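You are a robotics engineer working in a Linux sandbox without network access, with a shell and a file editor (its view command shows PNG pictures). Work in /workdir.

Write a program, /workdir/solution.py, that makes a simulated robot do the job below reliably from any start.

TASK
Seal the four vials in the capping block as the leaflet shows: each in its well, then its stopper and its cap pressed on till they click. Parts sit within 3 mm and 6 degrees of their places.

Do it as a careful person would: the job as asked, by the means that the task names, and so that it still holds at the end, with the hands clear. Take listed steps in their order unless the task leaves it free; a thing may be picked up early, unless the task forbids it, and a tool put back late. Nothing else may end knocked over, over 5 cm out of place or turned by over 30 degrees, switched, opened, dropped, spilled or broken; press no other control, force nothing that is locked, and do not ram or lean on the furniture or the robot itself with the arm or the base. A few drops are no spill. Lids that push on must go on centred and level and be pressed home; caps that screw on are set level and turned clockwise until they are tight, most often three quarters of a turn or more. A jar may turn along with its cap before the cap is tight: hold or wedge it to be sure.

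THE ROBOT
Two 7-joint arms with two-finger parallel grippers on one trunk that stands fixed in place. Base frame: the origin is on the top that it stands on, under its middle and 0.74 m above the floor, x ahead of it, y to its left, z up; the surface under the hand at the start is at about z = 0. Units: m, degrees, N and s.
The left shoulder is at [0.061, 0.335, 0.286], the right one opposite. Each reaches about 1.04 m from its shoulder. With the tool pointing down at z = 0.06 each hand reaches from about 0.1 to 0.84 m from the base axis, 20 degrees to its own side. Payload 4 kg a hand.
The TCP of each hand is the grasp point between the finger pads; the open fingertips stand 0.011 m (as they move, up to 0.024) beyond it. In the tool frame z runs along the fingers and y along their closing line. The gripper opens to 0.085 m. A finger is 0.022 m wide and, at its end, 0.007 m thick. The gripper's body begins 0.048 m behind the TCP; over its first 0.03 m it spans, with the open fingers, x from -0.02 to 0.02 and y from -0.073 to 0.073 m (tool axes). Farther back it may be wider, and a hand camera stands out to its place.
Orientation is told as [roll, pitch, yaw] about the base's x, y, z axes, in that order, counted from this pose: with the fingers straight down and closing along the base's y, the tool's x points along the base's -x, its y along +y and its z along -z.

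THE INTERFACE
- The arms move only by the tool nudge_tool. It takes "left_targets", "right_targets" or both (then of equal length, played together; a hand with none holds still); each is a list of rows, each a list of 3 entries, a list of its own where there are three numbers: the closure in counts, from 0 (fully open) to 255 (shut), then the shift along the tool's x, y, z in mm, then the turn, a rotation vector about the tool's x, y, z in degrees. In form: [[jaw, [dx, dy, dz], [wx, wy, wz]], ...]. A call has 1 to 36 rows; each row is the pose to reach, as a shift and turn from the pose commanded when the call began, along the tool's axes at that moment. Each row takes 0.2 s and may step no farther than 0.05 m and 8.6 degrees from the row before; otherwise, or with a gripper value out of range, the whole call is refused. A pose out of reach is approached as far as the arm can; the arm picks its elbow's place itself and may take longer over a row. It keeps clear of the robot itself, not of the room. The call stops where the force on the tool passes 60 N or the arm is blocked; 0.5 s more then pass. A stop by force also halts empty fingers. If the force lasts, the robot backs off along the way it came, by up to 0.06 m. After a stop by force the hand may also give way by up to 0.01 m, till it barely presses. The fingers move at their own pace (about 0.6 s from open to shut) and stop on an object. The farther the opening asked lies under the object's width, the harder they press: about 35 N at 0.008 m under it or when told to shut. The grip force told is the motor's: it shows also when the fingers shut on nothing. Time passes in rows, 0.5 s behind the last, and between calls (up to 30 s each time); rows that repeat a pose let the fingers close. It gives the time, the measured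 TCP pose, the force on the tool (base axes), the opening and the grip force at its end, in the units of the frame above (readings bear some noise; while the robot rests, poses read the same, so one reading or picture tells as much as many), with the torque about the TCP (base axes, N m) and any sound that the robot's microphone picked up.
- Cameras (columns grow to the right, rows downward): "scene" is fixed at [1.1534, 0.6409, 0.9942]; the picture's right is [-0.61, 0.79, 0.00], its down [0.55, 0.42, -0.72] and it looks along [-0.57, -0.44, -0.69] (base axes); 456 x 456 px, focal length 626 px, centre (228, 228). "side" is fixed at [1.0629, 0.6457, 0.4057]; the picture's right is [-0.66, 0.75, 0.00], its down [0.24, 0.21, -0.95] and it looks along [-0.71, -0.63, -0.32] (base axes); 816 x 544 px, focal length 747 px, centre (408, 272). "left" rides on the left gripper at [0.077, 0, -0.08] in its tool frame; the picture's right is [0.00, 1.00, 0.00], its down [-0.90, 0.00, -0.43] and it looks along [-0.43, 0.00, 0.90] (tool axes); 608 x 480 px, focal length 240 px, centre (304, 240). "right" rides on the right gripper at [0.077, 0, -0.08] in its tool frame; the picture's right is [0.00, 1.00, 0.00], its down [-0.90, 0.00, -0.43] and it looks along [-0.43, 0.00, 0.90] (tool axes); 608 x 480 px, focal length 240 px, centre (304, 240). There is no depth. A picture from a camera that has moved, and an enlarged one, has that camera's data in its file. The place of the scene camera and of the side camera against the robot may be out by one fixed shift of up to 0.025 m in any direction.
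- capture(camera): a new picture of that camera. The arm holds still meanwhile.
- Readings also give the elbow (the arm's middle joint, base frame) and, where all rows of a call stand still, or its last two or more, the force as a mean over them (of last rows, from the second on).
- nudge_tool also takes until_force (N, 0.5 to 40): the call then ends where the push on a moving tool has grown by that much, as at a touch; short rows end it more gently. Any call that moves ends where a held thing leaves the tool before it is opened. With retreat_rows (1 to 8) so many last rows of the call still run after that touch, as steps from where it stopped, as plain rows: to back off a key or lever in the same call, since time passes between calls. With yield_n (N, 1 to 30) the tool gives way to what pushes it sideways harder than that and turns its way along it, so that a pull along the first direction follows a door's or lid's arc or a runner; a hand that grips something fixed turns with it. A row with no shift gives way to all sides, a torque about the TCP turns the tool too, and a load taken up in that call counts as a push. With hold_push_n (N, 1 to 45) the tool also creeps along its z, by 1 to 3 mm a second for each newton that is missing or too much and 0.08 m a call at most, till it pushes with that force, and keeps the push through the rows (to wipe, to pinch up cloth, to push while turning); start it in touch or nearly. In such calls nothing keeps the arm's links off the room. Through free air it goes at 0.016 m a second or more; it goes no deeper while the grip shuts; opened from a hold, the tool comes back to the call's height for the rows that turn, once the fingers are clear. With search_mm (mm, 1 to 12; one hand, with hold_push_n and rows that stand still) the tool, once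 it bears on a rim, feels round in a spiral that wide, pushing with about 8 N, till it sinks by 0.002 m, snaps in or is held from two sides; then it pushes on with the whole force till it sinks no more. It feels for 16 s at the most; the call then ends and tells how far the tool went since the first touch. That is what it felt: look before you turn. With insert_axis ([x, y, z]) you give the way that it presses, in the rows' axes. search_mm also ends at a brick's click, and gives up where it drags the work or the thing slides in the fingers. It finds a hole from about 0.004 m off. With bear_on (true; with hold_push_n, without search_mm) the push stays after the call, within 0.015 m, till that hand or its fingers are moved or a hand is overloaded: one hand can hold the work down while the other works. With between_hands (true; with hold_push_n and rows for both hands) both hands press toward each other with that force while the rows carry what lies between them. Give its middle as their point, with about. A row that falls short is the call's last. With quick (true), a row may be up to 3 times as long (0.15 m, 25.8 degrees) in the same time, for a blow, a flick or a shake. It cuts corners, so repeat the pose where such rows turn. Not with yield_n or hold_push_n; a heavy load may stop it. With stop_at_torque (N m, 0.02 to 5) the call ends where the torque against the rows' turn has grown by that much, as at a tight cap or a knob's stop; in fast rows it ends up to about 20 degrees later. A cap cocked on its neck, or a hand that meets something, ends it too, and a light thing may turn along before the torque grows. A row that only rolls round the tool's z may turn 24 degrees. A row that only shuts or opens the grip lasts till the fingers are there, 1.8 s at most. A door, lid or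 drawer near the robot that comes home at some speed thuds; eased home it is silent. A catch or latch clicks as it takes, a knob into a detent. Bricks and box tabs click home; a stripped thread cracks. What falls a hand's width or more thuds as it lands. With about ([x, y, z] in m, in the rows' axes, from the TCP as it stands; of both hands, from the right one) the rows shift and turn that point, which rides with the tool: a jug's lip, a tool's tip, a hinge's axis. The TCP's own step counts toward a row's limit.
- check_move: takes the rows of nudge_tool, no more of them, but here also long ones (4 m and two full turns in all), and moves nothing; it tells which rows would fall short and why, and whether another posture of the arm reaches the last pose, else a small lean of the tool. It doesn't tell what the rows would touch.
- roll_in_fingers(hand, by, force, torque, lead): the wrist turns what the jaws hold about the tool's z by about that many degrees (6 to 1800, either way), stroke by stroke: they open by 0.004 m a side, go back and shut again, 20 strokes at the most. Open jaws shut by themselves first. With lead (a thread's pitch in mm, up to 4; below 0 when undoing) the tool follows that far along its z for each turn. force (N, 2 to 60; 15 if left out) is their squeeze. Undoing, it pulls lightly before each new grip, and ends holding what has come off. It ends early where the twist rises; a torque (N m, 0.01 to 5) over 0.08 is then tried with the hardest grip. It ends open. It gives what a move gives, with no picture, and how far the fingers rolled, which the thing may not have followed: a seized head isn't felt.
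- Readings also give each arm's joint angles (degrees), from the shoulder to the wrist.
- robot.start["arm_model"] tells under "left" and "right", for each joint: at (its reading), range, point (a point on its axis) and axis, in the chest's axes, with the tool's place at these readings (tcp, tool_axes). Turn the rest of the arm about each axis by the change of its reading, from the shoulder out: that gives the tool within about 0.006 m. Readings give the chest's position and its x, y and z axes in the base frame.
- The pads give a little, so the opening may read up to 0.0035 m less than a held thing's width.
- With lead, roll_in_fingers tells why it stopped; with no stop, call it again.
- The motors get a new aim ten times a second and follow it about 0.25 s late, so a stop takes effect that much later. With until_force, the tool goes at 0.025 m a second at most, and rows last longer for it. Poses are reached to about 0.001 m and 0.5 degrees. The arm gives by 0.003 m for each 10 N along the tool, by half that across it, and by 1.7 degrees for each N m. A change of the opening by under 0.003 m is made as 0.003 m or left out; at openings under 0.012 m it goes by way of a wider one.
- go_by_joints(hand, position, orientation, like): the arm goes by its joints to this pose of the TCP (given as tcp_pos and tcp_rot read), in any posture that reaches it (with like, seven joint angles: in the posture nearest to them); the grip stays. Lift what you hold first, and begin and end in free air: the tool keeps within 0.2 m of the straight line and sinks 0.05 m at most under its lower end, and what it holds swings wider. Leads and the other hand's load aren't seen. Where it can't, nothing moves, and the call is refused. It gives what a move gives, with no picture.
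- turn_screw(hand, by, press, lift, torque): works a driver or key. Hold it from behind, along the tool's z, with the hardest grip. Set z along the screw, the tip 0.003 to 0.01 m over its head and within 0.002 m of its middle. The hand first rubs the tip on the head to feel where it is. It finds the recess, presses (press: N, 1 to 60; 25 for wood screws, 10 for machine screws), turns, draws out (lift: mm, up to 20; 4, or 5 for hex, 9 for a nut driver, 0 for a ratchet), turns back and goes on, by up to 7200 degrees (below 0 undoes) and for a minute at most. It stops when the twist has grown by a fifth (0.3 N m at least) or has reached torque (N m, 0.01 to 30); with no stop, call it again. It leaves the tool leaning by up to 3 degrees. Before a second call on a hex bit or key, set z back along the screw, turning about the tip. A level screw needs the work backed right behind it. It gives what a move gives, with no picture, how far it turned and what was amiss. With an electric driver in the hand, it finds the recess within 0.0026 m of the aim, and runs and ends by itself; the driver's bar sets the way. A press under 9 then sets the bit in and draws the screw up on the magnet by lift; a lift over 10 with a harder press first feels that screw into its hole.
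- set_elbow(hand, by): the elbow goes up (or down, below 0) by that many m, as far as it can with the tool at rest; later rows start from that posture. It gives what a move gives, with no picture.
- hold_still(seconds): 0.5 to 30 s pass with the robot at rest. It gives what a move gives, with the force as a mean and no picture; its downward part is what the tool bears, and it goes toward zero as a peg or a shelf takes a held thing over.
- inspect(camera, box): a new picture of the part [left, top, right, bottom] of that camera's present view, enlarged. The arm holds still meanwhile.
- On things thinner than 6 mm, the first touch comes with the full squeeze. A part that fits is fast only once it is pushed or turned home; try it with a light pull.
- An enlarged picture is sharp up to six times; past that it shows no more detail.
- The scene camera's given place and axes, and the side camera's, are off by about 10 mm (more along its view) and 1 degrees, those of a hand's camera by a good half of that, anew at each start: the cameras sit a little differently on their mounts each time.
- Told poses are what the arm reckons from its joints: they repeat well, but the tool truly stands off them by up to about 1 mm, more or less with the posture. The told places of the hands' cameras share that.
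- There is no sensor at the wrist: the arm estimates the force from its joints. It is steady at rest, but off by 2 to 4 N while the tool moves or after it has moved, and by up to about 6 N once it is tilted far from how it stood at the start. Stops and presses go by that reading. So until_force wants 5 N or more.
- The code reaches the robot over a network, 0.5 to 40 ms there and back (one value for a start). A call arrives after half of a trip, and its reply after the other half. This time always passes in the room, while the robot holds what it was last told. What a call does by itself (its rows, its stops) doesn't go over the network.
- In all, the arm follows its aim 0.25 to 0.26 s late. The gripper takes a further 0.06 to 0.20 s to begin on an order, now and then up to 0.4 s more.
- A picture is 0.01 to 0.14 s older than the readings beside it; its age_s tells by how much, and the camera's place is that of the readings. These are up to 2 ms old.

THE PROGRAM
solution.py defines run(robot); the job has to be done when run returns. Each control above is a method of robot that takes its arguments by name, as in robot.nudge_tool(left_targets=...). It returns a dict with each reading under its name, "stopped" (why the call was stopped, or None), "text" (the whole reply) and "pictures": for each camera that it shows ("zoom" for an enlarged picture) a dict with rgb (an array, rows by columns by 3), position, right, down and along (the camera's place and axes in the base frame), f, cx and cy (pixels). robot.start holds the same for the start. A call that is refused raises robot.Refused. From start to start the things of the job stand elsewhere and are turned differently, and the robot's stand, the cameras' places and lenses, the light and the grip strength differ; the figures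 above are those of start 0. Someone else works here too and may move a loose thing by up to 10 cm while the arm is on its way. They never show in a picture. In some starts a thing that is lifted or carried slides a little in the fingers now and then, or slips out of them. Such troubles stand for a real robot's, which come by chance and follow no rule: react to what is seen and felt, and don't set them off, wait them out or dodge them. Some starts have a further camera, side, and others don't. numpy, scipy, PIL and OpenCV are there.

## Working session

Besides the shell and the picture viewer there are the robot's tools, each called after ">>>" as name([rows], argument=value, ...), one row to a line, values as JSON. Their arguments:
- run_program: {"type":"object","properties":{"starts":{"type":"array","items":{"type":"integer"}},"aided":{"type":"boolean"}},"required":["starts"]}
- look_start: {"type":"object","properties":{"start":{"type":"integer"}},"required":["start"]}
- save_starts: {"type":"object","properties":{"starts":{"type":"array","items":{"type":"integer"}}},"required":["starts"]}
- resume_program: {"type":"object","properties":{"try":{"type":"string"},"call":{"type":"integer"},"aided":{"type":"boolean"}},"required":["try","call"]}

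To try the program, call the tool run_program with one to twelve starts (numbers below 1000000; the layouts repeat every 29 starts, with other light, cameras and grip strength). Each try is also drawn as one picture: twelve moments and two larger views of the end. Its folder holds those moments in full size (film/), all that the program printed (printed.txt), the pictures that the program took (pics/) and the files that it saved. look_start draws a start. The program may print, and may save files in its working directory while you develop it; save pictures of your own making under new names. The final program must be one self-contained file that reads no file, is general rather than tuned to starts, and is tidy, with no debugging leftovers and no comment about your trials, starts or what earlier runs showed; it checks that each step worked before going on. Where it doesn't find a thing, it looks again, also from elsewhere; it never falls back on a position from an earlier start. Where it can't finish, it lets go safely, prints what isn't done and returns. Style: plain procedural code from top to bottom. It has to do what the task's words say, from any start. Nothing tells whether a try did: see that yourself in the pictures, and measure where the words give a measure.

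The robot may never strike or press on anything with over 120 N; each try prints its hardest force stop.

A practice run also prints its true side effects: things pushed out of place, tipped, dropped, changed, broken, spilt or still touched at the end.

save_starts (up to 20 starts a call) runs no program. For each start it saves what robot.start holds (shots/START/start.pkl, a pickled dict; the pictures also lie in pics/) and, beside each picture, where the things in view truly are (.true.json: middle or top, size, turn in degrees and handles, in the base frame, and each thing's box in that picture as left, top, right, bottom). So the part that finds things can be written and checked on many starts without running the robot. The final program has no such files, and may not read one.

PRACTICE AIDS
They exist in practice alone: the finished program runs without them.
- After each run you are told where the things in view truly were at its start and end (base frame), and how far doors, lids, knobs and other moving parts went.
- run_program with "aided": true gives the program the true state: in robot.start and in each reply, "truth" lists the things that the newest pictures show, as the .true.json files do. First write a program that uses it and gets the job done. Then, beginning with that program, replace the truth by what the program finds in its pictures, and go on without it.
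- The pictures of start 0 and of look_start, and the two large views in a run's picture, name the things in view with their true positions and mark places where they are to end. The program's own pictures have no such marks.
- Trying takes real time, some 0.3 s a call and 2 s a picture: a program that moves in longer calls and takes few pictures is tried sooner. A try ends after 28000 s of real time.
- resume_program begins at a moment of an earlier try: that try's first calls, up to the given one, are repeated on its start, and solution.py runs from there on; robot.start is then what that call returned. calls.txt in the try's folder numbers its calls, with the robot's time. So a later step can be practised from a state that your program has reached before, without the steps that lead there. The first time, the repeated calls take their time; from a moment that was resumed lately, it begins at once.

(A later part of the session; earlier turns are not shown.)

```bash
cd /workdir && cat src/a2.py src/b_plan.py
```

```text
# ---------------------------------------------------------------- how things look
# trait: the mix of log colours in which a thing stands out; on, off: circles (radius, z) on it and beside it;
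# least: the share of such a circle that has to stand out; edges: circles (radius, z, half) where its outline
# is sharp; red, hue, shade, mottle: the bounds of its colour.

BLUE, RED, PALE = np.array([-1, 0, 1]), np.array([1, -0.5, -0.5]), np.ones(3) / 3
ALL, NEAR, FAR = 0, 1, -1
ANY = (-np.inf, np.inf)
LOOKS = {
    'clear vial': dict(trait=PALE / 0.3, on=(0.0133, 0.088), off=((0.0195, 0.088), (0.007, 0.088)), hollow=True,
                       edges=((0.016, 0.088, ALL), (0.0108, 0.088, ALL)),
                       bands=tuple((0.0245, z, NEAR) for z in (0.0225, 0.0265, 0.0505, 0.0625)),
                       paint=BLUE / 0.4, painted=(0, 1, 0, 1, 0),
                       least=0.62, red=(-0.2, 0.2), hue=ANY, shade=(0.25, 1.0), mottle=0.15),
    'amber vial': dict(trait=RED / 0.3, on=(0.015, 0.048), off=((0.027, 0.060), (0.027, 0.002)),
                       edges=((0.01375, 0.070, ALL), (0.009, 0.070, ALL), (0.0208, 0.045, FAR)),
                       bands=tuple((0.021, z, NEAR) for z in (0.022, 0.0245, 0.0375, 0.044)), painted=(1, 1, 0, 1, 1),
                       least=0.86, red=(0.18, 0.72), hue=(0.05, 0.38), shade=(-1.1, -0.15), mottle=0.6),
    'orange stopper': dict(trait=RED / 0.5, on=(0.0115, 0.012), off=((0.0195, 0.012), (0.0195, 0.005)),
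                           edges=((0.0151, 0.012, FAR), (0.0151, 0.008, NEAR)),
                           least=0.86, red=(0.5, 1.3), hue=(0.2, 0.42), shade=(-0.35, 0.3), mottle=0.12),
    'black stopper': dict(trait=-PALE / 0.25, on=(0.0100, 0.012), off=((0.0170, 0.012), (0.0170, 0.005)),
                          edges=((0.0131, 0.012, FAR), (0.0131, 0.008, NEAR)),
                          least=0.86, red=(-0.17, 0.17), hue=ANY, shade=(-0.95, -0.3), mottle=0.1, sharp=0.6),
    'blue cap': dict(trait=BLUE / 0.5, on=(0.014, 0.014), off=((0.022, 0.014), (0.022, 0)),
                     edges=((0.0173, 0.014, FAR), (0.0173, 0, NEAR)),
                     least=0.86, red=(-1.2, -0.25), hue=ANY, shade=(-0.45, 0.4), mottle=0.15),
    'red cap': dict(trait=RED / 0.5, on=(0.012, 0.014), off=((0.020, 0.014), (0.020, 0)),
                    edges=((0.0152, 0.014, FAR), (0.0152, 0, NEAR)),
                    least=0.86, red=(0.3, 1.6), hue=(-0.15, 0.15), shade=(-0.55, 0.4), mottle=0.15),
    'blue ring': dict(trait=BLUE / 0.3, on=(0.0292, 0.026), off=((0.0345, 0.026), (0.023, 0.026)), hollow=True,
                      edges=((0.0274, 0.026, ALL), (0.0313, 0.026, ALL)),
                      least=0.35, red=ANY, hue=ANY, shade=ANY, mottle=1),
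    'red ring': dict(trait=RED / 0.3, on=(0.0257, 0.026), off=((0.031, 0.026), (0.020, 0.026)), hollow=True,
                     edges=((0.0240, 0.026, ALL), (0.0277, 0.026, ALL)),
                     least=0.35, red=ANY, hue=ANY, shade=ANY, mottle=1),
}
RING_KINDS = ('blue ring', 'red ring')

# ---------------------------------------------------------------- kinematics
# A pose is [x, y, z, yaw, tilt]. The tilt is about the closing line, so the pads stay upright.

def turn_z(degrees):
    a = np.radians(np.asarray(degrees, float))
    c, s, o = np.cos(a), np.sin(a), np.zeros_like(a)
    return np.stack([c, -s, o, s, c, o, o, o, o + 1], -1).reshape(a.shape + (3, 3))


def turn_y(degrees):
    a = np.radians(np.asarray(degrees, float))
    c, s, o = np.cos(a), np.sin(a), np.zeros_like(a)
    return np.stack([c, o, s, o, o + 1, o, -s, o, c], -1).reshape(a.shape + (3, 3))


def axes_of(pose):
    return turn_z(pose[..., 3]) @ turn_y(pose[..., 4]) @ TOOL_DOWN


def wrap(degrees):
    return (degrees + 180) % 360 - 180


def raised(pose, by):
    return pose + np.array([0, 0, by, 0, 0])


def posture(hand, pose):
    """Joints (all but the upper arm's twist), elbow and wrist of the arm with its elbow straight up."""
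    axes = axes_of(pose)
    shoulder = np.r_[BASE[hand], SHOULDER_Z]
    wrist = pose[..., :3] - WRIST_TO_TCP * axes[..., 2]
    d = wrist - shoulder
    swing = np.degrees(np.arctan2(d[..., 1], d[..., 0]))
    out, span = np.hypot(d[..., 0], d[..., 1]), np.linalg.norm(d, axis=-1)
    bend = np.degrees(np.arccos(np.clip(
        (span ** 2 - UPPER_ARM ** 2 - FOREARM ** 2) / (2 * UPPER_ARM * FOREARM), -1, 1)))
    lean = np.degrees(np.arctan2(out, d[..., 2]) - np.arccos(np.clip(
        (span ** 2 + UPPER_ARM ** 2 - FOREARM ** 2) / (2 * UPPER_ARM * span), -1, 1)))
    m = turn_y(-lean - bend) @ turn_z(-swing) @ axes @ turn_z(180)
    sign = np.where(m[..., 0, 2] < 0, -1, 1)
    twist = np.degrees(np.arctan2(sign * m[..., 1, 2], sign * m[..., 0, 2]))
    pitch = sign * np.degrees(np.arccos(np.clip(m[..., 2, 2], -1, 1)))
    roll = np.degrees(np.arctan2(sign * m[..., 2, 1], -sign * m[..., 2, 0]))
    elbow = shoulder + UPPER_ARM * (turn_z(swing) @ turn_y(lean))[..., 2]
    return np.stack([swing, lean, bend, twist, pitch, roll], -1), elbow, wrist


def to_polar(hand, pose):
    """[swing, wrist's distance from the base, TCP's height, yaw counted from the arm, tilt]"""
    d = posture(hand, pose)[2][:2] - BASE[hand]
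    swing = np.degrees(np.arctan2(d[1], d[0]))
    return np.array([swing, np.hypot(*d), pose[2], wrap(pose[3] - swing - 180), pose[4]])


def from_polar(hand, polar):
    swing, out, z, yaw, tilt = np.moveaxis(np.asarray(polar, float), -1, 0)
    yaw = yaw + swing + 180
    back = WRIST_TO_TCP * np.sin(np.radians(tilt))
    x = BASE[hand][0] + out * np.cos(np.radians(swing)) - back * np.cos(np.radians(yaw))
    y = BASE[hand][1] + out * np.sin(np.radians(swing)) - back * np.sin(np.radians(yaw))
    return np.stack([x, y, z, yaw, tilt], -1)


def parking(hand):
    return from_polar(hand, [-50 * SIDE[hand], 0.40, 0.44, 0, 0])


def other(hand):
    return 'left' if hand == 'right' else 'right'


def fingertip(opening):
    """How far the fingertips stand beyond the TCP."""
    return np.sqrt(0.057 ** 2 - (opening / 2 - 0.0059) ** 2) - 0.0327


# ---------------------------------------------------------------- clearance

def hand_balls(opening):
    """The gripper, its camera and the wrist as balls [x, y, z, radius] in the tool's frame."""
    half, tip = 500 * opening, 1000 * fingertip(opening)
    finger = [(6, half + 4, tip - 5, 5), (-6, half + 4, tip - 5, 5), (4, half + 7, tip - 18, 8),
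              (-4, half + 7, tip - 18, 8), (0, half + 8, tip - 34, 12), (0, half + 14, tip - 52, 17),
              (0, half / 2 + 33, -48, 17), (0, 52, -68, 17), (0, 25, -72, 22)]
    body = [(0, 0, z, 40) for z in (-90, -125, -160, -200, -240)] + [(0, 0, -280, 48), (0, 0, -310, 54)]
    camera = [(83, 0, -98, 18), (58, 0, -105, 16), (-38, 0, -92, 18), (-38, 0, -112, 18),
              (60, -25, -155, 22), (60, 0, -155, 22), (60, 25, -155, 22)]
    return np.array(finger + [(x, -y, z, r) for x, y, z, r in finger] + body + camera) / 1000


def load_balls(load):
    """What a hand holds, as balls in the tool's frame."""
    if load is None:
        return np.zeros((0, 4))
    part = PARTS[load['kind']]
    return np.array([[*(load['foot'] + height * load['up']), part['radius']]
                     for height in np.linspace(0.005, part['height'] - 0.005, 4)])


def link_balls(hand, poses):
    """Centres and radii of balls that cover the arm's two long links."""
    _, elbow, wrist = posture(hand, poses)
    shoulder = np.r_[BASE[hand], SHOULDER_Z]
    links = [shoulder + t * (elbow - shoulder) for t in np.linspace(0, 1, 6)]
    links += [elbow + t * (wrist - elbow) for t in (0.2, 0.4, 0.6, 0.8)]
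    return np.stack(links, 1), np.array([0.06] + [0.052] * 4 + [0.065] + [0.05] * 4)


def gap_to_post(points, centre, radius, top):
    aside = np.hypot(points[..., 0] - centre[0], points[..., 1] - centre[1]) - radius
    above = points[..., 2] - top
    return np.hypot(np.maximum(aside, 0), np.maximum(above, 0)) + np.minimum(np.maximum(aside, above), 0)


def gap_to_box(points, centre, half):
    d = np.abs(points - centre) - half
    return np.linalg.norm(np.maximum(d, 0), axis=-1) + np.minimum(d.max(-1), 0)


def gap_to_rod(points, a, b, radius):
    t = np.clip((points - a) @ (b - a) / ((b - a) @ (b - a)), 0, 1)
    return np.linalg.norm(points - a - t[..., None] * (b - a), axis=-1) - radius


def gap_to_mast(points):
    return np.minimum.reduce([gap_to_post(points, (0, 0), 0.05, 0.05),
                              gap_to_box(points, np.array([-0.023, 0, 0.078]), np.array([0.091, 0.03, 0.025])),
                              gap_to_rod(points, 0.1 * UP, np.array([-0.12, 0, 0.8]), 0.022)])


def gap_to_base(points, hand):
    return np.minimum.reduce([gap_to_post(points, BASE[hand], 0.046, 0.2),
                              gap_to_rod(points, np.r_[BASE[hand], 0.22], np.r_[BASE[hand], SHOULDER_Z], 0.055),
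                              gap_to_box(points, np.r_[BASE[hand] - [0.03, 0], 0.04], np.array([0.024, 0.022, 0.055]))])


def gap_to_arm(points, hand, pose):
    _, elbow, wrist = posture(hand, pose)
    shoulder, axes = np.r_[BASE[hand], SHOULDER_Z], axes_of(pose)
    return np.minimum.reduce([
        gap_to_base(points, hand), gap_to_rod(points, shoulder, elbow, 0.056), gap_to_rod(points, elbow, wrist, 0.06),
        gap_to_rod(points, wrist, pose[:3] - 0.04 * axes[:, 2], 0.068),
        gap_to_rod(points, pose[:3] + axes @ [0.06, 0, -0.16], pose[:3] + axes @ [0.07, 0, -0.1], 0.05)])


def gap_to_block(points):
    x, y, yaw = state['block']
    return gap_to_box((points - [x, y, 0]) @ turn_z(yaw), np.zeros(3), np.r_[BLOCK_HALF, BLOCK_TOP])


def well_place(index):
    x, y, yaw = state['block']
    return np.array([x, y]) + WELLS[index][0] * turn_z(yaw)[:2, 0]


def posts(skip=None):
    """What stands on the bench and in the wells, as (centre, radius, top), but for what stands at skip."""
    found = [(p['at'], *p['size']) for p in state['parts']]
    for index, (_, ring) in enumerate(WELLS):
        if state['done'][index]:
            found.append((well_place(index), RINGS[ring][0] - 0.0027, MOUTH_Z[ring] - 0.014))
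            found.append((well_place(index), 0.018, MOUTH_Z[ring] + 0.008))
    return [p for p in found if skip is None or np.hypot(*(p[0] - skip)) > 0.012]


def hidden(eyes, points, margin=0.0, skip=None, balls=()):
    """Whether a known thing or one of the balls hides points, or what lies within a margin of them, from eyes."""
    share = np.linspace(0.02, 0.8, 24)
    sight = points[..., None, :] + share[:, None] * (eyes - points)[..., None, :]
    gaps = [gap_to_mast(sight), gap_to_block(sight), *(gap_to_post(sight, *p) for p in posts(skip)),
            *(np.linalg.norm(sight - ball[:3], axis=-1) - ball[3] for ball in balls)]
    return (np.minimum.reduce(gaps) < margin * (1 - share)).any(-1)


def hidden_from(poses, point):
    """Whether the camera of a hand in these poses has no free sight of a part's top at a point."""
    return hidden(poses[..., :3] + axes_of(poses) @ CAMERA_PLACE, point, 0.003, point[:2])


def outside_work_area(points):
    """How far points lie outside the outline of everything that belongs to the job."""
    edges = state['area']
    return (points[..., :2] @ edges[:, :2].T + edges[:, 2]).max(-1)


def survey_poses(hand, poses, opening, skip=None, load=None, idle=None):
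    """For each pose: spare joint range, room to the robot, room to things, reach into unknown ground."""
    joints = posture(hand, poses)[0]
    spare = np.minimum(joints - JOINT_LOW, JOINT_HIGH - joints).min(-1)
    balls = np.concatenate([hand_balls(opening), load_balls(load)])
    points, radii = poses[:, None, :3] + np.einsum('nij,kj->nki', axes_of(poses), balls[:, :3]), balls[:, 3]
    links, link_radii = link_balls(hand, poses)
    idle = state['pose'][other(hand)] if idle is None else idle
    everything, all_radii = np.concatenate([points, links], 1), np.r_[radii, link_radii]
    body = np.minimum(gap_to_mast(everything), gap_to_arm(everything, other(hand), idle) - 0.006) - all_radii
    own = gap_to_base(points, hand) - radii
    body = np.minimum(body.min(1), own.min(1))
    things, unknown = np.full(len(poses), 1.0), np.zeros(len(poses))
    if state['block'] is not None:
        bench = np.where(balls[:, 2] < -0.04, points[..., 2], 1)
        gaps = [bench, gap_to_block(points), *(gap_to_post(points, *p) for p in posts(skip))]
        things = (np.minimum.reduce(gaps) - radii).min(1)
        # Beyond the work area anything may stand, such as a leaflet that leans back from it.
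        beyond = 0.87 * (outside_work_area(points) - 0.04) - 0.5 * points[..., 2]
        depths = [np.minimum(beyond, 0.28 - points[..., 2]), *(-gap_to_post(points, *p) for p in state['bumps'])]
        unknown = np.maximum(np.maximum.reduce(depths) + radii, 0).max(1)
    return spare, body, things, unknown


def risk(spare, body, things, unknown, least=0.003):
    """A cost for poses that grows as their margins shrink, and is infinite where one is used up."""
    cost = (np.maximum(1 - spare / 8, 0) + 4 * np.maximum(1 - body / 0.04, 0) ** 2
            + 5 * np.maximum(1 - things / (least + 0.013), 0) ** 2 + 30 * unknown)
    return np.where((spare < 0) | (body < 0.008) | (things < least) | (unknown > 0.08), np.inf, cost)


# ---------------------------------------------------------------- routes

def line(a, b, count):
    return a + np.linspace(0, 1, count)[:, None] * (b - a)


def route_shape(hand, start, goal, height, near, far, timing, manner):
    """Up, round the base at a distance between near and far, and down; timing says when the hand turns.

    A tilted hand rises 'straight' up, or 'slanting' along its fingers, or straight up and comes 'level' meanwhile."""
    ends = np.array([start, goal])
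    overs = ends.copy()
    overs[:, 2] = np.maximum(ends[:, 2], height)
    if manner == 'slanting':
        overs[:, :2] += (overs - ends)[:, 2:3] * axes_of(ends)[:, :2, 2] / axes_of(ends)[:, 2:, 2]
    if manner == 'level':
        overs[:, 4] = 0
    a, b = (to_polar(hand, over) for over in overs)
    s = np.linspace(0, 1, 21)
    middle = line(a, b, len(s))
    share = min(abs(b[0] - a[0]), 175) / 180
    chord = a[1] * b[1] * np.sinc(share) / (a[1] * s * np.sinc(s * share) + b[1] * (1 - s) * np.sinc((1 - s) * share))
    middle[:, 1] = np.clip(chord, near, far)
    middle[:, 3:] = a[3:] + np.clip((s - timing[0]) / (timing[1] - timing[0]), 0, 1)[:, None] * (b - a)[3:]
    polar = np.concatenate([line(to_polar(hand, start), a, 6), line(a, middle[0], 6)[1:-1], middle,
                            line(middle[-1], b, 6)[1:-1], line(b, to_polar(hand, goal), 6)])
    in_reach = SHOULDER_Z + np.sqrt(np.maximum(0.726 ** 2 - polar[:, 1] ** 2, 0))
    polar[1:-1, 2] = np.minimum(polar[:, 2], in_reach - WRIST_TO_TCP * np.cos(np.radians(polar[:, 4])))[1:-1]
    return from_polar(hand, polar)


def routes(hand, start, goal, opening, load=None, idle=None):
    """Clear routes between two poses, the best first, as (cost, poses)."""
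    heights = (0.15, 0.19, 0.25, HIGH_Z + (0.03 if load else 0))
    bounds = ((0.24, 1), (0.30, 1), (0.37, 1), (0.24, 0.26), (0.3, 0.36), (0.20, 0.21))
    timings = ((0, 1), (0.55, 1), (0, 0.45))
    manners = ('straight', 'slanting', 'level')[:1 if max(abs(start[4]), abs(goal[4])) < 15 else 2 if load else 3]
    ends = survey_poses(hand, np.array([start, goal]), opening, load=load, idle=idle)
    found = []
    for height, (near, far), timing, manner in itertools.product(heights, bounds, timings, manners):
        poses = route_shape(hand, start, goal, height, near, far, timing, manner)
        steps = np.abs(np.diff(posture(hand, poses)[0], axis=0))
        if steps.max() > 45:
            continue
        spare, body, things, unknown = survey_poses(hand, poses, opening, load=load, idle=idle)
        # A route is not blamed for the tightness of its own ends.
        close = np.linalg.norm(poses[:, None, :2] - [start[:2], goal[:2]], axis=-1) < 0.12
        danger = risk(spare - min(ends[0].min() - 1, 0), body - min(ends[1].min() - 0.012, 0),
                      things - min(ends[2].min() - 0.013, 0),
                      5 * np.maximum(unknown - (close * ends[3]).max(1), 0), 0.01).max()
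        if np.isfinite(danger):
            cost = danger + steps.max(1).sum() / 300 + height * (4 if load else 1)
            found.append((cost, poses))
            if danger < 0.25 and len(found) >= 3:
                break
    return sorted(found, key=lambda r: r[0])


# ---------------------------------------------------------------- grasps

def foot_in_hand(kind, tilt):
    """Where the middle of a part's foot lies in the tool's frame when it is held as planned."""
    part, t = PARTS[kind], np.radians(tilt)
    down = np.array([-np.sin(t), 0, np.cos(t)])
    if part['role'] == 'vial':
        return part['hold'] * down
    aside = 0.008 * np.sin(t)
    above = max(part['hold'], 0.0025 + (0.011 - abs(aside)) * abs(np.sin(t)))
    return np.array([-aside, 0, fingertip(2 * part['radius'])]) + above * down


def load_at(kind, foot, up, place, axes):
    """A part with its foot and its axis in the room, as the load of a tool that has closed on it."""
    return dict(kind=kind, foot=(foot - place) @ axes * [1, 0, 1], up=up @ axes, span=open_for(kind, 0))


def pose_with(point, offset, yaw, tilt):
    """The pose that brings a point given in the tool's frame to a point in the room."""
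    angles = np.stack(np.broadcast_arrays(0.0, 0.0, 0.0, yaw, tilt), -1)
    angles[..., :3] = point - axes_of(angles) @ offset
    return angles


def stations(kind, at, rest, top, yaw, tilt):
    """The poses for taking or setting down a part that rests at a height: look, above and down."""
    part = PARTS[kind]
    down = pose_with(np.r_[at, rest], foot_in_hand(kind, tilt), yaw, tilt)
    lift = max(top - rest, 0) + 0.012 if top < rest + part['height'] - 0.001 else top + 0.034 - down[..., 2].max()
    look = pose_with(np.r_[at, top], LOOK_OFFSET, yaw, tilt)
    look[..., 2] = np.maximum(look[..., 2], down[..., 2] + lift + 0.005)
    return look, raised(down, lift), down


def descent_costs(hand, look, above, down, opening, at):
    """What it costs to go down through each of several sets of stations to what stands at a place."""
    poses = np.concatenate([look, above, (above + down) / 2, down])
    cost = risk(*survey_poses(hand, poses, opening, skip=at, idle=parking(other(hand)))).reshape(4, -1).max(0)
    joints = posture(hand, poses)[0].reshape(4, -1, 6)
    sweep = np.ptp(joints, axis=0).max(-1)
    return np.where(sweep > 70, np.inf, cost + sweep / 60 + (np.abs(joints[..., 3]).max(0) / 70) ** 2)


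def approaches(hand, kind, at, rest, top, tilt, margin):
    """The cost of each yaw for working at a place, as (cost, yaw), the best first."""
    look, above, down = stations(kind, at, rest, top, YAWS, tilt)
    cost = descent_costs(hand, look, above, down, open_for(kind, margin), at) + hidden_from(look, np.r_[at, top])
    return [(cost[k], YAWS[k]) for k in np.argsort(cost) if np.isfinite(cost[k])]


def vantages(hand, point):
    """Clear poses from which a hand's camera has a point in plain sight from close by, the best first."""
    poses = np.concatenate([pose_with(point, np.array([x, 0, z]), YAWS[::2], 0)
                            for x in (0.01, 0.06, 0.11) for z in (0.11, 0.15, 0.2, 0.3)])
    eyes = poses[:, :3] + axes_of(poses) @ CAMERA_PLACE
    cost = (risk(*survey_poses(hand, poses, 0, idle=parking(other(hand))), least=0.015)
            + 10 * np.linalg.norm(eyes - point, axis=1) + 2 * hidden(eyes, point, 0.015, point[:2]))
    cost[hidden_from(poses, point)] = np.inf
    return [poses[k] for k in np.argsort(cost) if cost[k] < 7]


def seat_of(kind):
    """The height of a part's foot in its place, and of the rim that it has to enter."""
    part = PARTS[kind]
    if part['role'] == 'vial':
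        return WELL_FLOOR, BLOCK_TOP
    mouth = MOUTH_Z[part['ring']]
    return (mouth - 0.007, mouth) if part['role'] == 'stopper' else (mouth - 0.006, mouth + 0.004)


def open_for(kind, margin):
    return 2 * (PARTS[kind]['radius'] + margin)


def failures(at, hand, tilt):
    """How often a transfer from this place has gone wrong with this hand and tilt."""
    return sum(np.hypot(*(at - where)) < 0.01 and how == (hand, tilt) for where, how in state['failures'])


def transfers(part, target, well=None):
    """Ways to take a part from the bench and set it down in a well or on the bench, the best first."""
    kind, found = part['kind'], []
    on_bench = (0, PARTS[kind]['height'])
    seat = on_bench if well is None else seat_of(kind)
    for tilt, hand in itertools.product(TILTS if well is None else TILTS[:5], HANDS):
        leaning = ((tilt / 24) ** 2 + abs(tilt) / 30) * (0.5 if well is None else 1)
        if found and leaning > min(t['cost'] for t in found) + 0.5:
            break
        takes = approaches(hand, kind, part['at'], *on_bench, tilt, 0.008)
        puts = takes and approaches(hand, kind, target, *seat, tilt, 0.005)
        if not puts:
            continue
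        rolls = [posture(hand, stations(kind, at, 0, 0.03, np.array([y for _, y in ways]), tilt)[0])[0][:, 5]
                 for at, ways in ((part['at'], takes), (target, puts))]
        now = posture(hand, state['pose'][hand])[0][5]
        cost = (np.array(takes)[:, :1] + np.array(puts)[:, 0] + leaning
                + (np.abs(rolls[0] - now)[:, None] + np.abs(rolls[0][:, None] - rolls[1])) / 400
                + 0.5 * (hand != state['active']) + 1.5 * failures(part['at'], hand, tilt))
        for _ in range(5):
            i, j = np.unravel_index(cost.argmin(), cost.shape)
            if np.isfinite(cost[i, j]):
                found.append(dict(cost=cost[i, j], part=part, target=target, well=well, seat=seat,
                                  hand=hand, tilt=tilt, take=takes[i][1], put=puts[j][1]))
                cost[np.ix_(np.abs(rolls[0] - rolls[0][i]) < 25, np.abs(rolls[1] - rolls[1][j]) < 25)] = np.inf
    return sorted(found, key=lambda t: t['cost'])


def stage_of(kind):
    return ROLES.index(PARTS[kind]['role'])


def kind_for(well, stage):
    return next(kind for kind, part in PARTS.items() if part['ring'] == WELLS[well][1] and stage_of(kind) == stage)


def deliveries(part):
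    """Ways to bring a part straight to a well that waits for it, the best first."""
    wells = [well for well, done in enumerate(state['done']) if done < 3 and kind_for(well, done) == part['kind']]
    return sorted((t for well in wells for t in transfers(part, well_place(well), well)), key=lambda t: t['cost'])


def cost_in_its_turn(part, at):
    """What it would cost to deliver a part from a place once its turn has come and the block is full."""
    stage, now = stage_of(part['kind']), dict(parts=state['parts'], done=state['done'], active=state['active'])
    moved = dict(part, at=at)
    state.update(parts=[p for p in now['parts'] if p is not part and stage_of(p['kind']) > stage], active=None)
    costs = []
    for well, (_, ring) in enumerate(WELLS):
        if ring == PARTS[part['kind']]['ring'] and now['done'][well] <= stage:
            state['done'] = [stage if index == well else stage + 1 for index in range(4)]
            costs.append(min([t['cost'] for t in transfers(moved, well_place(well), well)], default=np.inf))
    state.update(now)
    return max(costs)


def was_bare(at, radius):
    """Whether nothing but a part of the job stood about a place when the bench was first looked over."""
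    patch = np.r_[at, 0] + np.concatenate([share * radius * spokes(12) for share in (0.2, 0.6, 1)])
    return (any(np.hypot(*(at - place)) < 0.03 for place in state['ground'])
            or sum(in_sight(view, patch).all() and np.ptp(sample(view, patch) @ PALE) < 0.35
                   for view in state['overview']) >= 2)


def free_spots(radius):
    """A few bare places in the work area, well apart and with room for a thing, the roomiest first."""
    grid = np.mgrid[-0.1:0.8:0.02, -0.8:0.8:0.02, 0:1].reshape(3, -1).T
    grid = grid[outside_work_area(grid) < -0.01]
    room = np.minimum.reduce([gap_to_block(grid) - 0.03, gap_to_mast(grid) - 0.06,
                              *(gap_to_base(grid, hand) - 0.06 for hand in HANDS),
                              *(gap_to_post(grid, *p) - 0.02 for p in posts())]) - radius
    spots = []
    for at in grid[np.argsort(-room)[:np.sum(room > 0)], :2]:
        if all(np.hypot(*(at - before)) > 0.07 for before in spots) and was_bare(at, radius + 0.015):
            spots.append(at)
    return spots[:8]


def relays(part):
    """Ways to move a part to a free spot from which it can be delivered, the best first."""
    found = []
    for at in free_spots(PARTS[part['kind']]['radius']):
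        ways = transfers(part, at)
        onward = cost_in_its_turn(part, at) if ways else np.inf
        found += [dict(t, cost=t['cost'] + onward) for t in ways if np.isfinite(onward)]
    return sorted(found, key=lambda t: t['cost'])


def carries(plan):
    """The stations of a transfer, and the clear routes between them."""
    part, kind, now = plan['part'], plan['part']['kind'], state['parts']
    take = stations(kind, part['at'], 0, PARTS[kind]['height'], plan['take'], plan['tilt'])
    put = stations(kind, plan['target'], *plan['seat'], plan['put'], plan['tilt'])
    state['parts'] = [p for p in now if p is not part]
    load = load_at(kind, np.r_[part['at'], 0], UP, take[2][:3], axes_of(take[2]))
    ways = routes(plan['hand'], take[1], put[0], open_for(kind, 0), load, parking(other(plan['hand'])))
    state['parts'] = now
    return take, put, [way for _, way in ways]


def lean_of(part):
    return np.degrees(np.arccos(np.clip(part['up'][2], -1, 1)))


def middle_height(kind, lean):
    """How high the middle of a part is when it rests on the bench with its axis at a lean."""
    points = np.array(PARTS[kind]['profile']) - [0, PARTS[kind]['height'] / 2]
    return (points @ [np.sin(np.radians(lean)), -np.cos(np.radians(lean))]).max()


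def astride(hand, kind, at, lean, grip, yaws, tilt, room):
    """Poses that have the middle of a resting part at a grip in the tool's frame, and what each costs.

    They are raised where the fingertips would have less than some room over the bench."""
    poses, t = pose_with(np.r_[at, middle_height(kind, lean)], grip, yaws, tilt), np.radians(tilt)
    lowest = poses[:, 2] - fingertip(open_for(kind, 0)) * np.cos(t) - 0.011 * abs(np.sin(t))
    poses[:, 2] += np.maximum(room - lowest, 0)
    return poses, descent_costs(hand, raised(poses, 0.07), raised(poses, 0.03), poses, open_for(kind, 0.008), at)


def tumbles(fallen, target):
    """Ways to take a fallen part and set it down at a target, as (cost, hand, take, put), the best first.

    It is turned toward upright by a quarter turn at most, or else laid so that this can be done next."""
    kind, lean, found = fallen['kind'], lean_of(fallen), []
    heading, turn = np.degrees(np.arctan2(fallen['up'][1], fallen['up'][0])), min(lean, 90)
    grip, room = np.array([0, 0, fingertip(open_for(kind, 0)) - 0.012]), min(PARTS[kind]['hold'], 0.006) - 0.001
    moves = [(tilt, tilt - np.sign(tilt) * turn, 180 * (tilt < 0)) for tilt in (-45, -35, -25, -15, 35, 45, 55, 65)]
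    moves += [(tilt, tilt, back) for tilt in (0, 25, -25) for back in (0, 180) if lean < 170]
    for hand, (first, last, back) in itertools.product(HANDS, moves):
        yaws = heading + back + np.array([0, -12, 12]) if lean < 170 else YAWS
        takes, take_costs = astride(hand, kind, fallen['at'], lean, grip, yaws, first, room)
        if not np.isfinite(take_costs.min()):
            continue
        held = (np.r_[fallen['at'], middle_height(kind, lean)] - takes[0, :3]) @ axes_of(takes[0])
        puts, put_costs = astride(hand, kind, target, lean - abs(last - first), held, YAWS, last, 0)
        if first == last:
            put_costs += 4 + astride(hand, kind, target, lean, grip, YAWS - back, 45, room)[1]
        take_costs[1:] += 1.5 * (lean < 170)
        for i, j in itertools.product(np.argsort(take_costs)[:12:4], np.argsort(put_costs)[:12:4]):
            effort = abs(first + last) / 60 + 2 * np.hypot(*(target - fallen['at']))
            found.append((take_costs[i] + put_costs[j] + effort, hand, takes[i], puts[j]))
    return sorted((way for way in found if np.isfinite(way[0])), key=lambda way: way[0])
```

```bash
cd /workdir && cat src/c_move.py src/d_see.py
```

```text
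# ---------------------------------------------------------------- moving

def tool(hand):
    """The measured place and axes of a hand's TCP."""
    reading = state['reading']
    turn = Rotation.from_euler('xyz', reading[hand + '_tcp_rot'], degrees=True).as_matrix()
    return np.array(reading[hand + '_tcp_pos']), turn @ TOOL_DOWN


def width(hand):
    return state['reading'][hand + '_grip_width']


def adopt_measured_pose(hand):
    place, axes = tool(hand)
    upright = axes @ TOOL_DOWN
    yaw = np.degrees(np.arctan2(-upright[0, 1], upright[1, 1]))
    tilt = np.degrees(np.arctan2(-upright[2, 0], upright[2, 2]))
    state['aim'][hand], state['pose'][hand] = (place, axes), np.r_[place, yaw, tilt]


def miss(hand, pose):
    """By how many metres and degrees a hand is off a pose."""
    place, axes = tool(hand)
    return np.linalg.norm(place - pose[:3]), np.degrees(Rotation.from_matrix(axes.T @ axes_of(pose)).magnitude())


def rows_for(hand, poses):
    place, axes = state['aim'][hand]
    jaw = int(round(255 * (1 - state['opening'][hand] / 0.085)))
    shifts = 1000 * (poses[:, :3] - place) @ axes
    turns = Rotation.from_matrix(axes.T @ axes_of(poses)).as_rotvec(degrees=True)
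    for k in range(1, len(turns)):
        if np.linalg.norm(turns[k] - turns[k - 1]) > 180:
            turns[k] *= 1 - 360 / np.linalg.norm(turns[k])
    return [[jaw, shift.tolist(), turn.tolist()] for shift, turn in zip(shifts, turns)]


def paced(hand, poses, step=0.04):
    """A path cut into rows that are short enough for the tool and for each joint."""
    poses = poses.copy()
    poses[:, 3] = np.unwrap(poses[:, 3], period=360)
    d = np.diff(poses, axis=0)
    effort = np.maximum.reduce([np.linalg.norm(d[:, :3], axis=1) / step, np.hypot(d[:, 3], d[:, 4]) / 8,
                                np.abs(wrap(np.diff(posture(hand, poses)[0], axis=0))).max(1) / 10])
    total = np.r_[0, np.cumsum(effort + 1e-9)]
    marks = np.linspace(0, total[-1], int(np.ceil(total[-1])) + 1)[1:]
    return np.stack([np.interp(marks, total, column) for column in poses.T], 1)


def send(robot, hand, poses, **options):
    """One call through the poses. Tells whether it ran to its end."""
    reply = robot.nudge_tool(**{hand + '_targets': rows_for(hand, poses)}, **options)
    state['reading'] = reply
    state['clicks'] += 'snap' in str(reply.get('heard'))
    goal, goal_axes = poses[-1], axes_of(poses[-1])
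    place, axes = tool(hand)
    off, turned = miss(hand, goal)
    whole = not reply['stopped'] and off < 0.008 and turned < 3
    log('send', hand, goal, len(poses), options, reply)
    if whole:
        # Rows count from the commanded pose, which is not told: keep its estimate near what is measured.
        trust = 0 if options else 0.4
        turn = Rotation.from_rotvec(trust * Rotation.from_matrix(axes @ goal_axes.T).as_rotvec()).as_matrix()
        state['aim'][hand], state['pose'][hand] = (goal[:3] + trust * (place - goal[:3]), turn @ goal_axes), goal
    elif options and turned < 3:
        state['aim'][hand], state['pose'][hand] = (place, goal_axes), np.r_[place, goal[3:]]
    else:
        adopt_measured_pose(hand)
    return whole


def follow(robot, hand, poses, step=0.04, **options):
    rows = paced(hand, poses, step)
    return all(send(robot, hand, part, **options) for part in np.array_split(rows, int(np.ceil(len(rows) / 21))))


def shift_to(robot, hand, pose, step=0.04, **options):
    start = state['pose'][hand].copy()
    start[3] = pose[3] + wrap(start[3] - pose[3])
    return follow(robot, hand, line(start, pose, 8), step, **options)


def rise(robot, hand, height, step=0.04):
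    pose = state['pose'][hand]
    shift_to(robot, hand, raised(pose, max(height - pose[2], 0.001)), step)


def set_fingers(robot, hand, opening):
    state['opening'][hand] = opening
    send(robot, hand, state['pose'][hand][None])


def controller_accepts(robot, hand, poses):
    rows = paced(hand, poses)
    rows = rows[np.unique(np.linspace(0, len(rows) - 1, 30).round().astype(int))]
    text = robot.check_move(**{hand + '_targets': rows_for(hand, rows)})['text']
    log('check', hand, text)
    return 'fall short' not in text


def keep_elbow_up(robot, hand):
    planned = posture(hand, state['pose'][hand])[1]
    if np.linalg.norm(planned - state['reading'][hand + '_elbow']) > 0.09:
        state['reading'] = robot.set_elbow(hand=hand, by=0.2)
        log('elbow', hand, planned, state['reading'])


def joints_off(hand, pose):
    """The seven joint angles that the plans assume for an untilted pose, and how far the arm's are from them."""
    swing, lean, bend, _, pitch, roll = posture(hand, pose)[0]
    joints = np.array([SIDE[hand] * swing, lean, 0, bend, 0, pitch, -SIDE[hand] * roll])
    return joints, np.abs(joints - state['reading'][hand + '_joint angles'])


def untwist(robot, hand):
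    """If the arm has got into another posture than the plans assume, bring it back. Tells whether it moved."""
    pose = state['pose'][hand]
    log('joints', hand, np.array(state['reading'][hand + '_joint angles']), joints_off(hand, pose)[0])
    if joints_off(hand, pose)[1][[0, 1, 2, 6]].max() < 50:
        return False
    rise(robot, hand, HIGH_Z + 0.04)
    if state['pose'][hand][2] > HIGH_Z:
        goal = from_polar(hand, [0, 0.33, HIGH_Z + 0.04, np.clip(to_polar(hand, pose)[3], -120, 120), 0])
        try:
            state['reading'] = robot.go_by_joints(hand=hand, position=goal[:3].tolist(),
                                                  orientation=[0, 0, float(wrap(goal[3]))],
                                                  like=joints_off(hand, goal)[0].tolist())
        except robot.Refused as refusal:
            print('The %s arm keeps its posture: %s' % (hand, refusal))
        adopt_measured_pose(hand)
        log('untwisted', hand, state['reading']['time_s'], np.array(state['reading'][hand + '_joint angles']))
    return True


def travel(robot, hand, goal, opening=None, onward=()):
    """Go to a pose by the best clear route on which the onward poses stay in reach. Tells whether it arrived."""
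    if opening is not None:
        state['opening'][hand] = opening
    for _ in range(3):
        room = max(state['opening'][hand], width(hand))
        ways = routes(hand, state['pose'][hand], goal, room, state['load'][hand])[:4]
        way = next((w for _, w in ways if controller_accepts(robot, hand, np.array([*w, *onward]))), None)
        if way is None and not (ways and untwist(robot, hand)):
            return False
        arrived = way is not None and follow(robot, hand, way)
        if state['load'][hand] and not holds(hand):
            return False
        if way is not None and 'force' in str(state['reading']['stopped']):
            state['bumps'].append((state['pose'][hand][:2], 0.04, state['pose'][hand][2] + 0.03))
            log('note', 'bump', state['pose'][hand])
            rise(robot, hand, HIGH_Z, 0.02)
            return False
        keep_elbow_up(robot, hand)
        if arrived:
            return True
    return False


def take_turn(robot, hand):
    """Park the other arm, so that this one has the bench to itself."""
    idle = other(hand)
    if miss(idle, parking(idle))[0] > 0.02 and not travel(robot, idle, parking(idle), 0):
        raise Stuck('the %s arm found no way to its parking place' % idle)
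    state['active'] = hand



# ---------------------------------------------------------------- seeing

def snapshot(robot, hand):
    """A new view from a hand's camera. Its place is taken from the TCP's, so that eye and hand share one frame."""
    picture, (place, axes) = robot.capture(camera=hand)['pictures'][hand], tool(hand)
    log('shot', hand, picture)
    rgb = cv2.GaussianBlur(picture['rgb'].astype(np.float32), (0, 0), 0.6)
    return dict(hand=hand, colours=np.log(rgb + 12), place=place + axes @ CAMERA_PLACE, f=picture['f'],
                axes=np.stack([picture[axis] for axis in ('right', 'down', 'along')], 1).astype(float),
                centre=np.array([picture['cx'], picture['cy']]) - 0.5)


def camera(view):
    """The place, axes and focal length of a view's camera, corrected for how it sits on its mount."""
    mount = state['mount'][view['hand']]
    return (view['place'] + view['axes'] @ mount[:3], view['axes'] @ cv2.Rodrigues(mount[3:6])[0],
            view['f'] * (1 + mount[6]))


def project(view, points):
    place, axes, f = camera(view)
    d = (points - place) @ axes
    return view['centre'] + f * d[..., :2] / np.maximum(d[..., 2:], 0.01)


def on_level(view, pixel, z):
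    """Where the ray through a pixel meets a level plane."""
    place, axes, f = camera(view)
    ray = axes @ np.r_[(pixel - view['centre']) / f, 1]
    return place[:2] + ray[:2] * (z - place[2]) / ray[2]


def in_sight(view, points):
    """Whether points lie in the picture, and not in the wedge that the gripper fills."""
    u, v = np.moveaxis((project(view, points) - view['centre']) / view['centre'], -1, 0)
    return (np.abs(u) < 0.97) & (v > -0.96) & (v < 0.17 + 0.55 * np.abs(u))


def sample(view, points):
    """The log colours that are seen at points in the room."""
    pixels = project(view, points).reshape(-1, 2).T[::-1]
    channels = [ndimage.map_coordinates(view['colours'][..., k], pixels, order=1, mode='nearest') for k in range(3)]
    return np.stack(channels, -1).reshape(points.shape)


def spokes(count):
    return turn_z((np.arange(count) + 0.5) * 360 / count)[..., 0]


def outline(view, circles, centre, count=48):
    """Points and outward normals of the edges that a round thing shows to a view."""
    points, normals = [], []
    for radius, z, half in circles:
        ring = centre + radius * spokes(count) + z * UP
        shown = np.sign(np.sum((camera(view)[0] - ring) * spokes(count), 1)) != -half
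        points.append(ring[shown])
        normals.append(spokes(count)[shown])
    return np.concatenate(points), np.concatenate(normals)


def edge_strength(view, points, normals):
    """How strongly the colour changes across each point of an outline, from 0 to 1."""
    across = 0.7 * normals * np.linalg.norm(points - view['place'], axis=-1, keepdims=True) / view['f']
    change = np.linalg.norm(sample(view, points + across) - sample(view, points - across), axis=-1)
    return change / (change + 0.3)


def best_shift(view, points, normals, reach, weights=None):
    """The level shift that lays an outline best on the edges in a view, and how well it then lies."""
    shift, step = np.zeros(3), min(reach / 3, 0.6 * np.linalg.norm(points[0] - view['place']) / view['f'])
    for _ in range(3):
        ticks = np.arange(-np.ceil(reach / step), np.ceil(reach / step) + 1) * step
        shifts = shift + np.stack(np.meshgrid(ticks, ticks, 0), -1).reshape(-1, 3)
        fit = np.average(edge_strength(view, points + shifts[:, None], normals), 1, weights)
        shift, reach, step = shifts[fit.argmax()], step, step / 3
    return shift[:2], fit.max()


def pinpoint(view, kind, at, reach, rest=0.0):
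    """The exact [x, y] of a thing that stands at the height rest near a place, and how well its edges fit."""
    shift, fit = best_shift(view, *outline(view, LOOKS[kind]['edges'], np.r_[at, rest]), reach)
    return at + shift, fit


def round_patches(view, look):
    """The places on the bench where a view shows a round patch of a look's size and trait."""
    place, axes, f = camera(view)
    cell, size = max(place[2], 0.2) / 220, 640
    corner = place[:2] + 0.25 * place[2] * axes[:2, 2] / np.hypot(*axes[:2, 2]) - size * cell / 2
    lens = np.array([[f, 0, view['centre'][0]], [0, f, view['centre'][1]], [0, 0, 1]])
    trait, pad = view['colours'] @ look['trait'].astype(np.float32), int(0.04 / cell) + 1
    rings = []
    for radius, z in (look['on'], *look['off']):
        plane = np.stack([[0, cell, 0], [cell, 0, 0], np.r_[corner, z] - place], 1)
        plan = cv2.warpPerspective(trait, lens @ axes.T @ plane, (size, size), borderMode=cv2.BORDER_REPLICATE,
                                   flags=cv2.INTER_LINEAR | cv2.WARP_INVERSE_MAP)
        offsets = np.rint(radius * spokes(16)[:, :2] / cell).astype(int) + pad
        rings.append([plan[i:size - 2 * pad + i, j:size - 2 * pad + j] for i, j in offsets])
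    beside = np.maximum if look.get('hollow') else np.minimum
    score = sum(np.clip(on - beside(a, b), 0, 1) for on, a, b in zip(*rings)) / 16
    score = cv2.GaussianBlur(score, (0, 0), 0.0015 / cell)
    peaks = np.argwhere((score > look['least']) & (score == ndimage.maximum_filter(score, int(0.03 / cell))))
    return corner + (peaks + pad) * cell


def has_colours(view, kind, at, rest=0.0):
    """Whether what stands at a place is coloured as a kind of thing, against a plain ground."""
    look, centre = LOOKS[kind], np.r_[at, rest]
    radius, z = look['on']
    on = sample(view, centre + z * UP + (radius if look.get('hollow') else radius - 0.002) * spokes(16))
    wide = max(circle[0] for circle in look['edges']) + 0.012
    around = np.median(sample(view, outline(view, ((wide, 0, NEAR), (wide, z, FAR)), centre, 24)[0]), 0)
    colour = np.median(on[np.argsort(on @ look['trait'])[5:]], 0)
    r, g, b = np.exp(colour)
    found = dict(red=colour @ RED, hue=(g - b) / max(r - b, 1), shade=(colour - around) @ PALE)
    return (all(look[name][0] < value < look[name][1] for name, value in found.items())
            and np.std(on @ PALE) < look['mottle'] and abs(around @ BLUE) < 0.25 and around @ PALE > 3.9)


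def spot(view, kinds):
    """Sightings of things of these kinds that stand on the bench."""
    sightings = []
    for kind in kinds:
        z, found = LOOKS[kind]['edges'][0][1], []
        for at in round_patches(view, LOOKS[kind]):
            if in_sight(view, np.r_[at, z]) and has_colours(view, kind, at):
                at, fit = pinpoint(view, kind, at, 0.012 if kind == 'amber vial' else 0.005)
                if fit > 0.42 and has_colours(view, kind, at) and all(np.hypot(*(at - a)) > 0.02 for a in found):
                    found.append(at)
                    blur = 0.0003 + 0.002 * np.sum((np.r_[at, z] - view['place']) ** 2) / (view['place'][2] - z)
                    pixel = project(view, np.r_[at, z])
                    sightings.append(dict(view=view, kind=kind, z=z, pixel=pixel, blur=blur, fit=fit))
    return sightings


def places_of(sightings):
    """Where each sighting puts its thing, and their weighted mean."""
    places = np.array([on_level(s['view'], s['pixel'], s['z']) for s in sightings])
    return places, np.average(places, 0, [s['blur'] ** -2 for s in sightings])


def gather(sightings, tolerance):
    """Sightings grouped by the thing that they show, the best attested first."""
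    groups = []
    for sighting in sorted(sightings, key=lambda s: s['blur']):
        at = places_of([sighting])[1]
        fitting = [g for g in groups if g['kind'] == sighting['kind'] and np.hypot(*(g['at'] - at)) < tolerance
                   and all(s['view'] is not sighting['view'] for s in g['seen'])]
        if not fitting:
            groups.append(dict(kind=sighting['kind'], at=at, seen=[]))
        group = min(fitting or groups[-1:], key=lambda g: np.hypot(*(g['at'] - at)))
        group['seen'].append(sighting)
        group['at'] = places_of(group['seen'])[1]
    return sorted(groups, key=lambda g: -sum(s['blur'] ** -0.5 for s in g['seen']))


def block_among(groups):
    """The [x, y, yaw] of the block that fits the rings best, and which group is which well's ring."""
    rings, best = [g for g in groups if g['kind'].endswith('ring')], (None, {})
    for a, b in itertools.permutations(rings, 2):
        along = (b['at'] - a['at']) / max(np.hypot(*(b['at'] - a['at'])), 1e-6)
        for offset, _ in WELLS[:2]:
            centre = a['at'] - offset * along
            wells = {index: g for index, (x, ring) in enumerate(WELLS) for g in rings[::-1]
                     if g['kind'] == ring + ' ring' and np.hypot(*(centre + x * along - g['at'])) < 0.012}
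            if len(wells) > 1 and sum(len(g['seen']) for g in wells.values()) > sum(len(g['seen']) for g in best[1].values()):
                along, centre = np.polyfit([WELLS[index][0] for index in wells], [g['at'] for g in wells.values()], 1)
                best = np.r_[centre, np.degrees(np.arctan2(along[1], along[0]))], wells
                along = along / np.hypot(*along)
    return best


def calibrate(hands, sightings, tolerances):
    """Find how the cameras of these hands sit, so that their views agree and the wells lie their pitch apart."""
    for tolerance in tolerances:
        groups = gather([s for s in sightings if s['view']['hand'] in hands], tolerance)
        wells = block_among(groups)[1]

        def misfit(mounts):
            state['mount'].update(zip(hands, mounts.reshape(-1, 7) * MOUNT_PLAY))
            errors = [mounts]
            for group in groups:
                places, group['at'] = places_of(group['seen'])
                errors += [(place - group['at']) / s['blur'] * 2 for place, s in zip(places, group['seen'])]
            errors += [[(np.hypot(*(wells[i]['at'] - wells[j]['at'])) - abs(WELLS[i][0] - WELLS[j][0])) / 0.0003]
                       for i, j in itertools.combinations(wells, 2)]
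            return np.concatenate(errors)

        start = np.concatenate([state['mount'][hand] / MOUNT_PLAY for hand in hands])
        misfit(least_squares(misfit, start, loss='soft_l1', max_nfev=25).x)


def convincing(group, views):
    """Whether a thing showed, with sharp edges, in enough of the views that should have shown it."""
    top = np.r_[group['at'], group['seen'][0]['z']]
    chances = sum(in_sight(view, top) and np.hypot(*(view['place'] - top)[:2]) < 0.45
                  and not hidden(view['place'], top, skip=top[:2]) for view in views)
    return (len(group['seen']) > max(1, 0.4 * chances)
            and np.mean([s['fit'] for s in group['seen']]) > LOOKS[group['kind']].get('sharp', 0))


def find_well(view, well):
    """The middle of a well as the rings in a close view place it, or None if the block is not where it was."""
    (place, axes), balls = tool(view['hand']), load_balls(state['load'][view['hand']])
    balls[:, :3] = place + balls[:, :3] @ axes.T
    rings = [LOOKS[ring + ' ring'] for _, ring in WELLS]
    edges = [outline(view, ring['edges'], np.r_[well_place(index), 0]) for index, ring in enumerate(rings)]
    points, normals = np.concatenate(edges, 1)
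    shown = in_sight(view, points) & ~hidden(view['place'], points, balls=balls)
    if shown.sum() < 15:
        return None
    nearness = (0.05 + np.linalg.norm(points[:, :2] - well_place(well), axis=1)) ** -2
    shift, fit = best_shift(view, points[shown], normals[shown], 0.004, nearness[shown])
    points, onto = points + np.r_[shift, 0], np.tile(np.repeat([0.002, -0.002], 48), 4)[:, None] * normals
    traits = np.repeat([ring['trait'] for ring in rings], 96, 0)
    coloured = np.sum((sample(view, points + onto) - sample(view, points - onto)) * traits, 1) > 0.5
    log('rings', shift * 1000, fit, shown.sum(), coloured[shown].mean())
    return well_place(well) + shift if fit > 0.42 and coloured[shown].mean() > 0.62 else None


def find_top(view, kind, near):
    """The middle of a part that sits in a well near a place, or None if the view does not show it there."""
    at, fit = pinpoint(view, kind, near, 0.003, seat_of(kind)[0] - (0.001 if stage_of(kind) else 0))
    log('top', kind, (at - near) * 1000, fit)
    return at if fit > 0.4 and np.hypot(*(at - near)) < 0.003 else None


def sense_slide(view):
    """Correct the place of the held part if a view shows that it has slid along the fingers since it was taken."""
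    load, (place, axes) = state['load'][view['hand']], tool(view['hand'])
    look = LOOKS[load['kind']]
    points, normals = outline(view, look['edges'][:2] + look.get('bands', ()), place + axes @ load['foot'])
    free = np.abs(normals @ axes[:, 1]) < 0.75
    shifts = load.get('seems', 0) + np.linspace(-1, 1, 73) * (0.009 if 'seems' in load else 0.003)
    fit = edge_strength(view, points[free] + shifts[:, None, None] * axes[:, 2], normals[free]).mean(1)
    slid = shifts[fit.argmax()] - load.setdefault('seems', shifts[fit.argmax()])
    if abs(slid) > 0.0015 and fit.max() > fit[36] + 0.05:
        load['foot'] = load['foot'] + [0, 0, slid]
    log('inhand', view['hand'], slid * 1000, fit.max(), fit[36])
```

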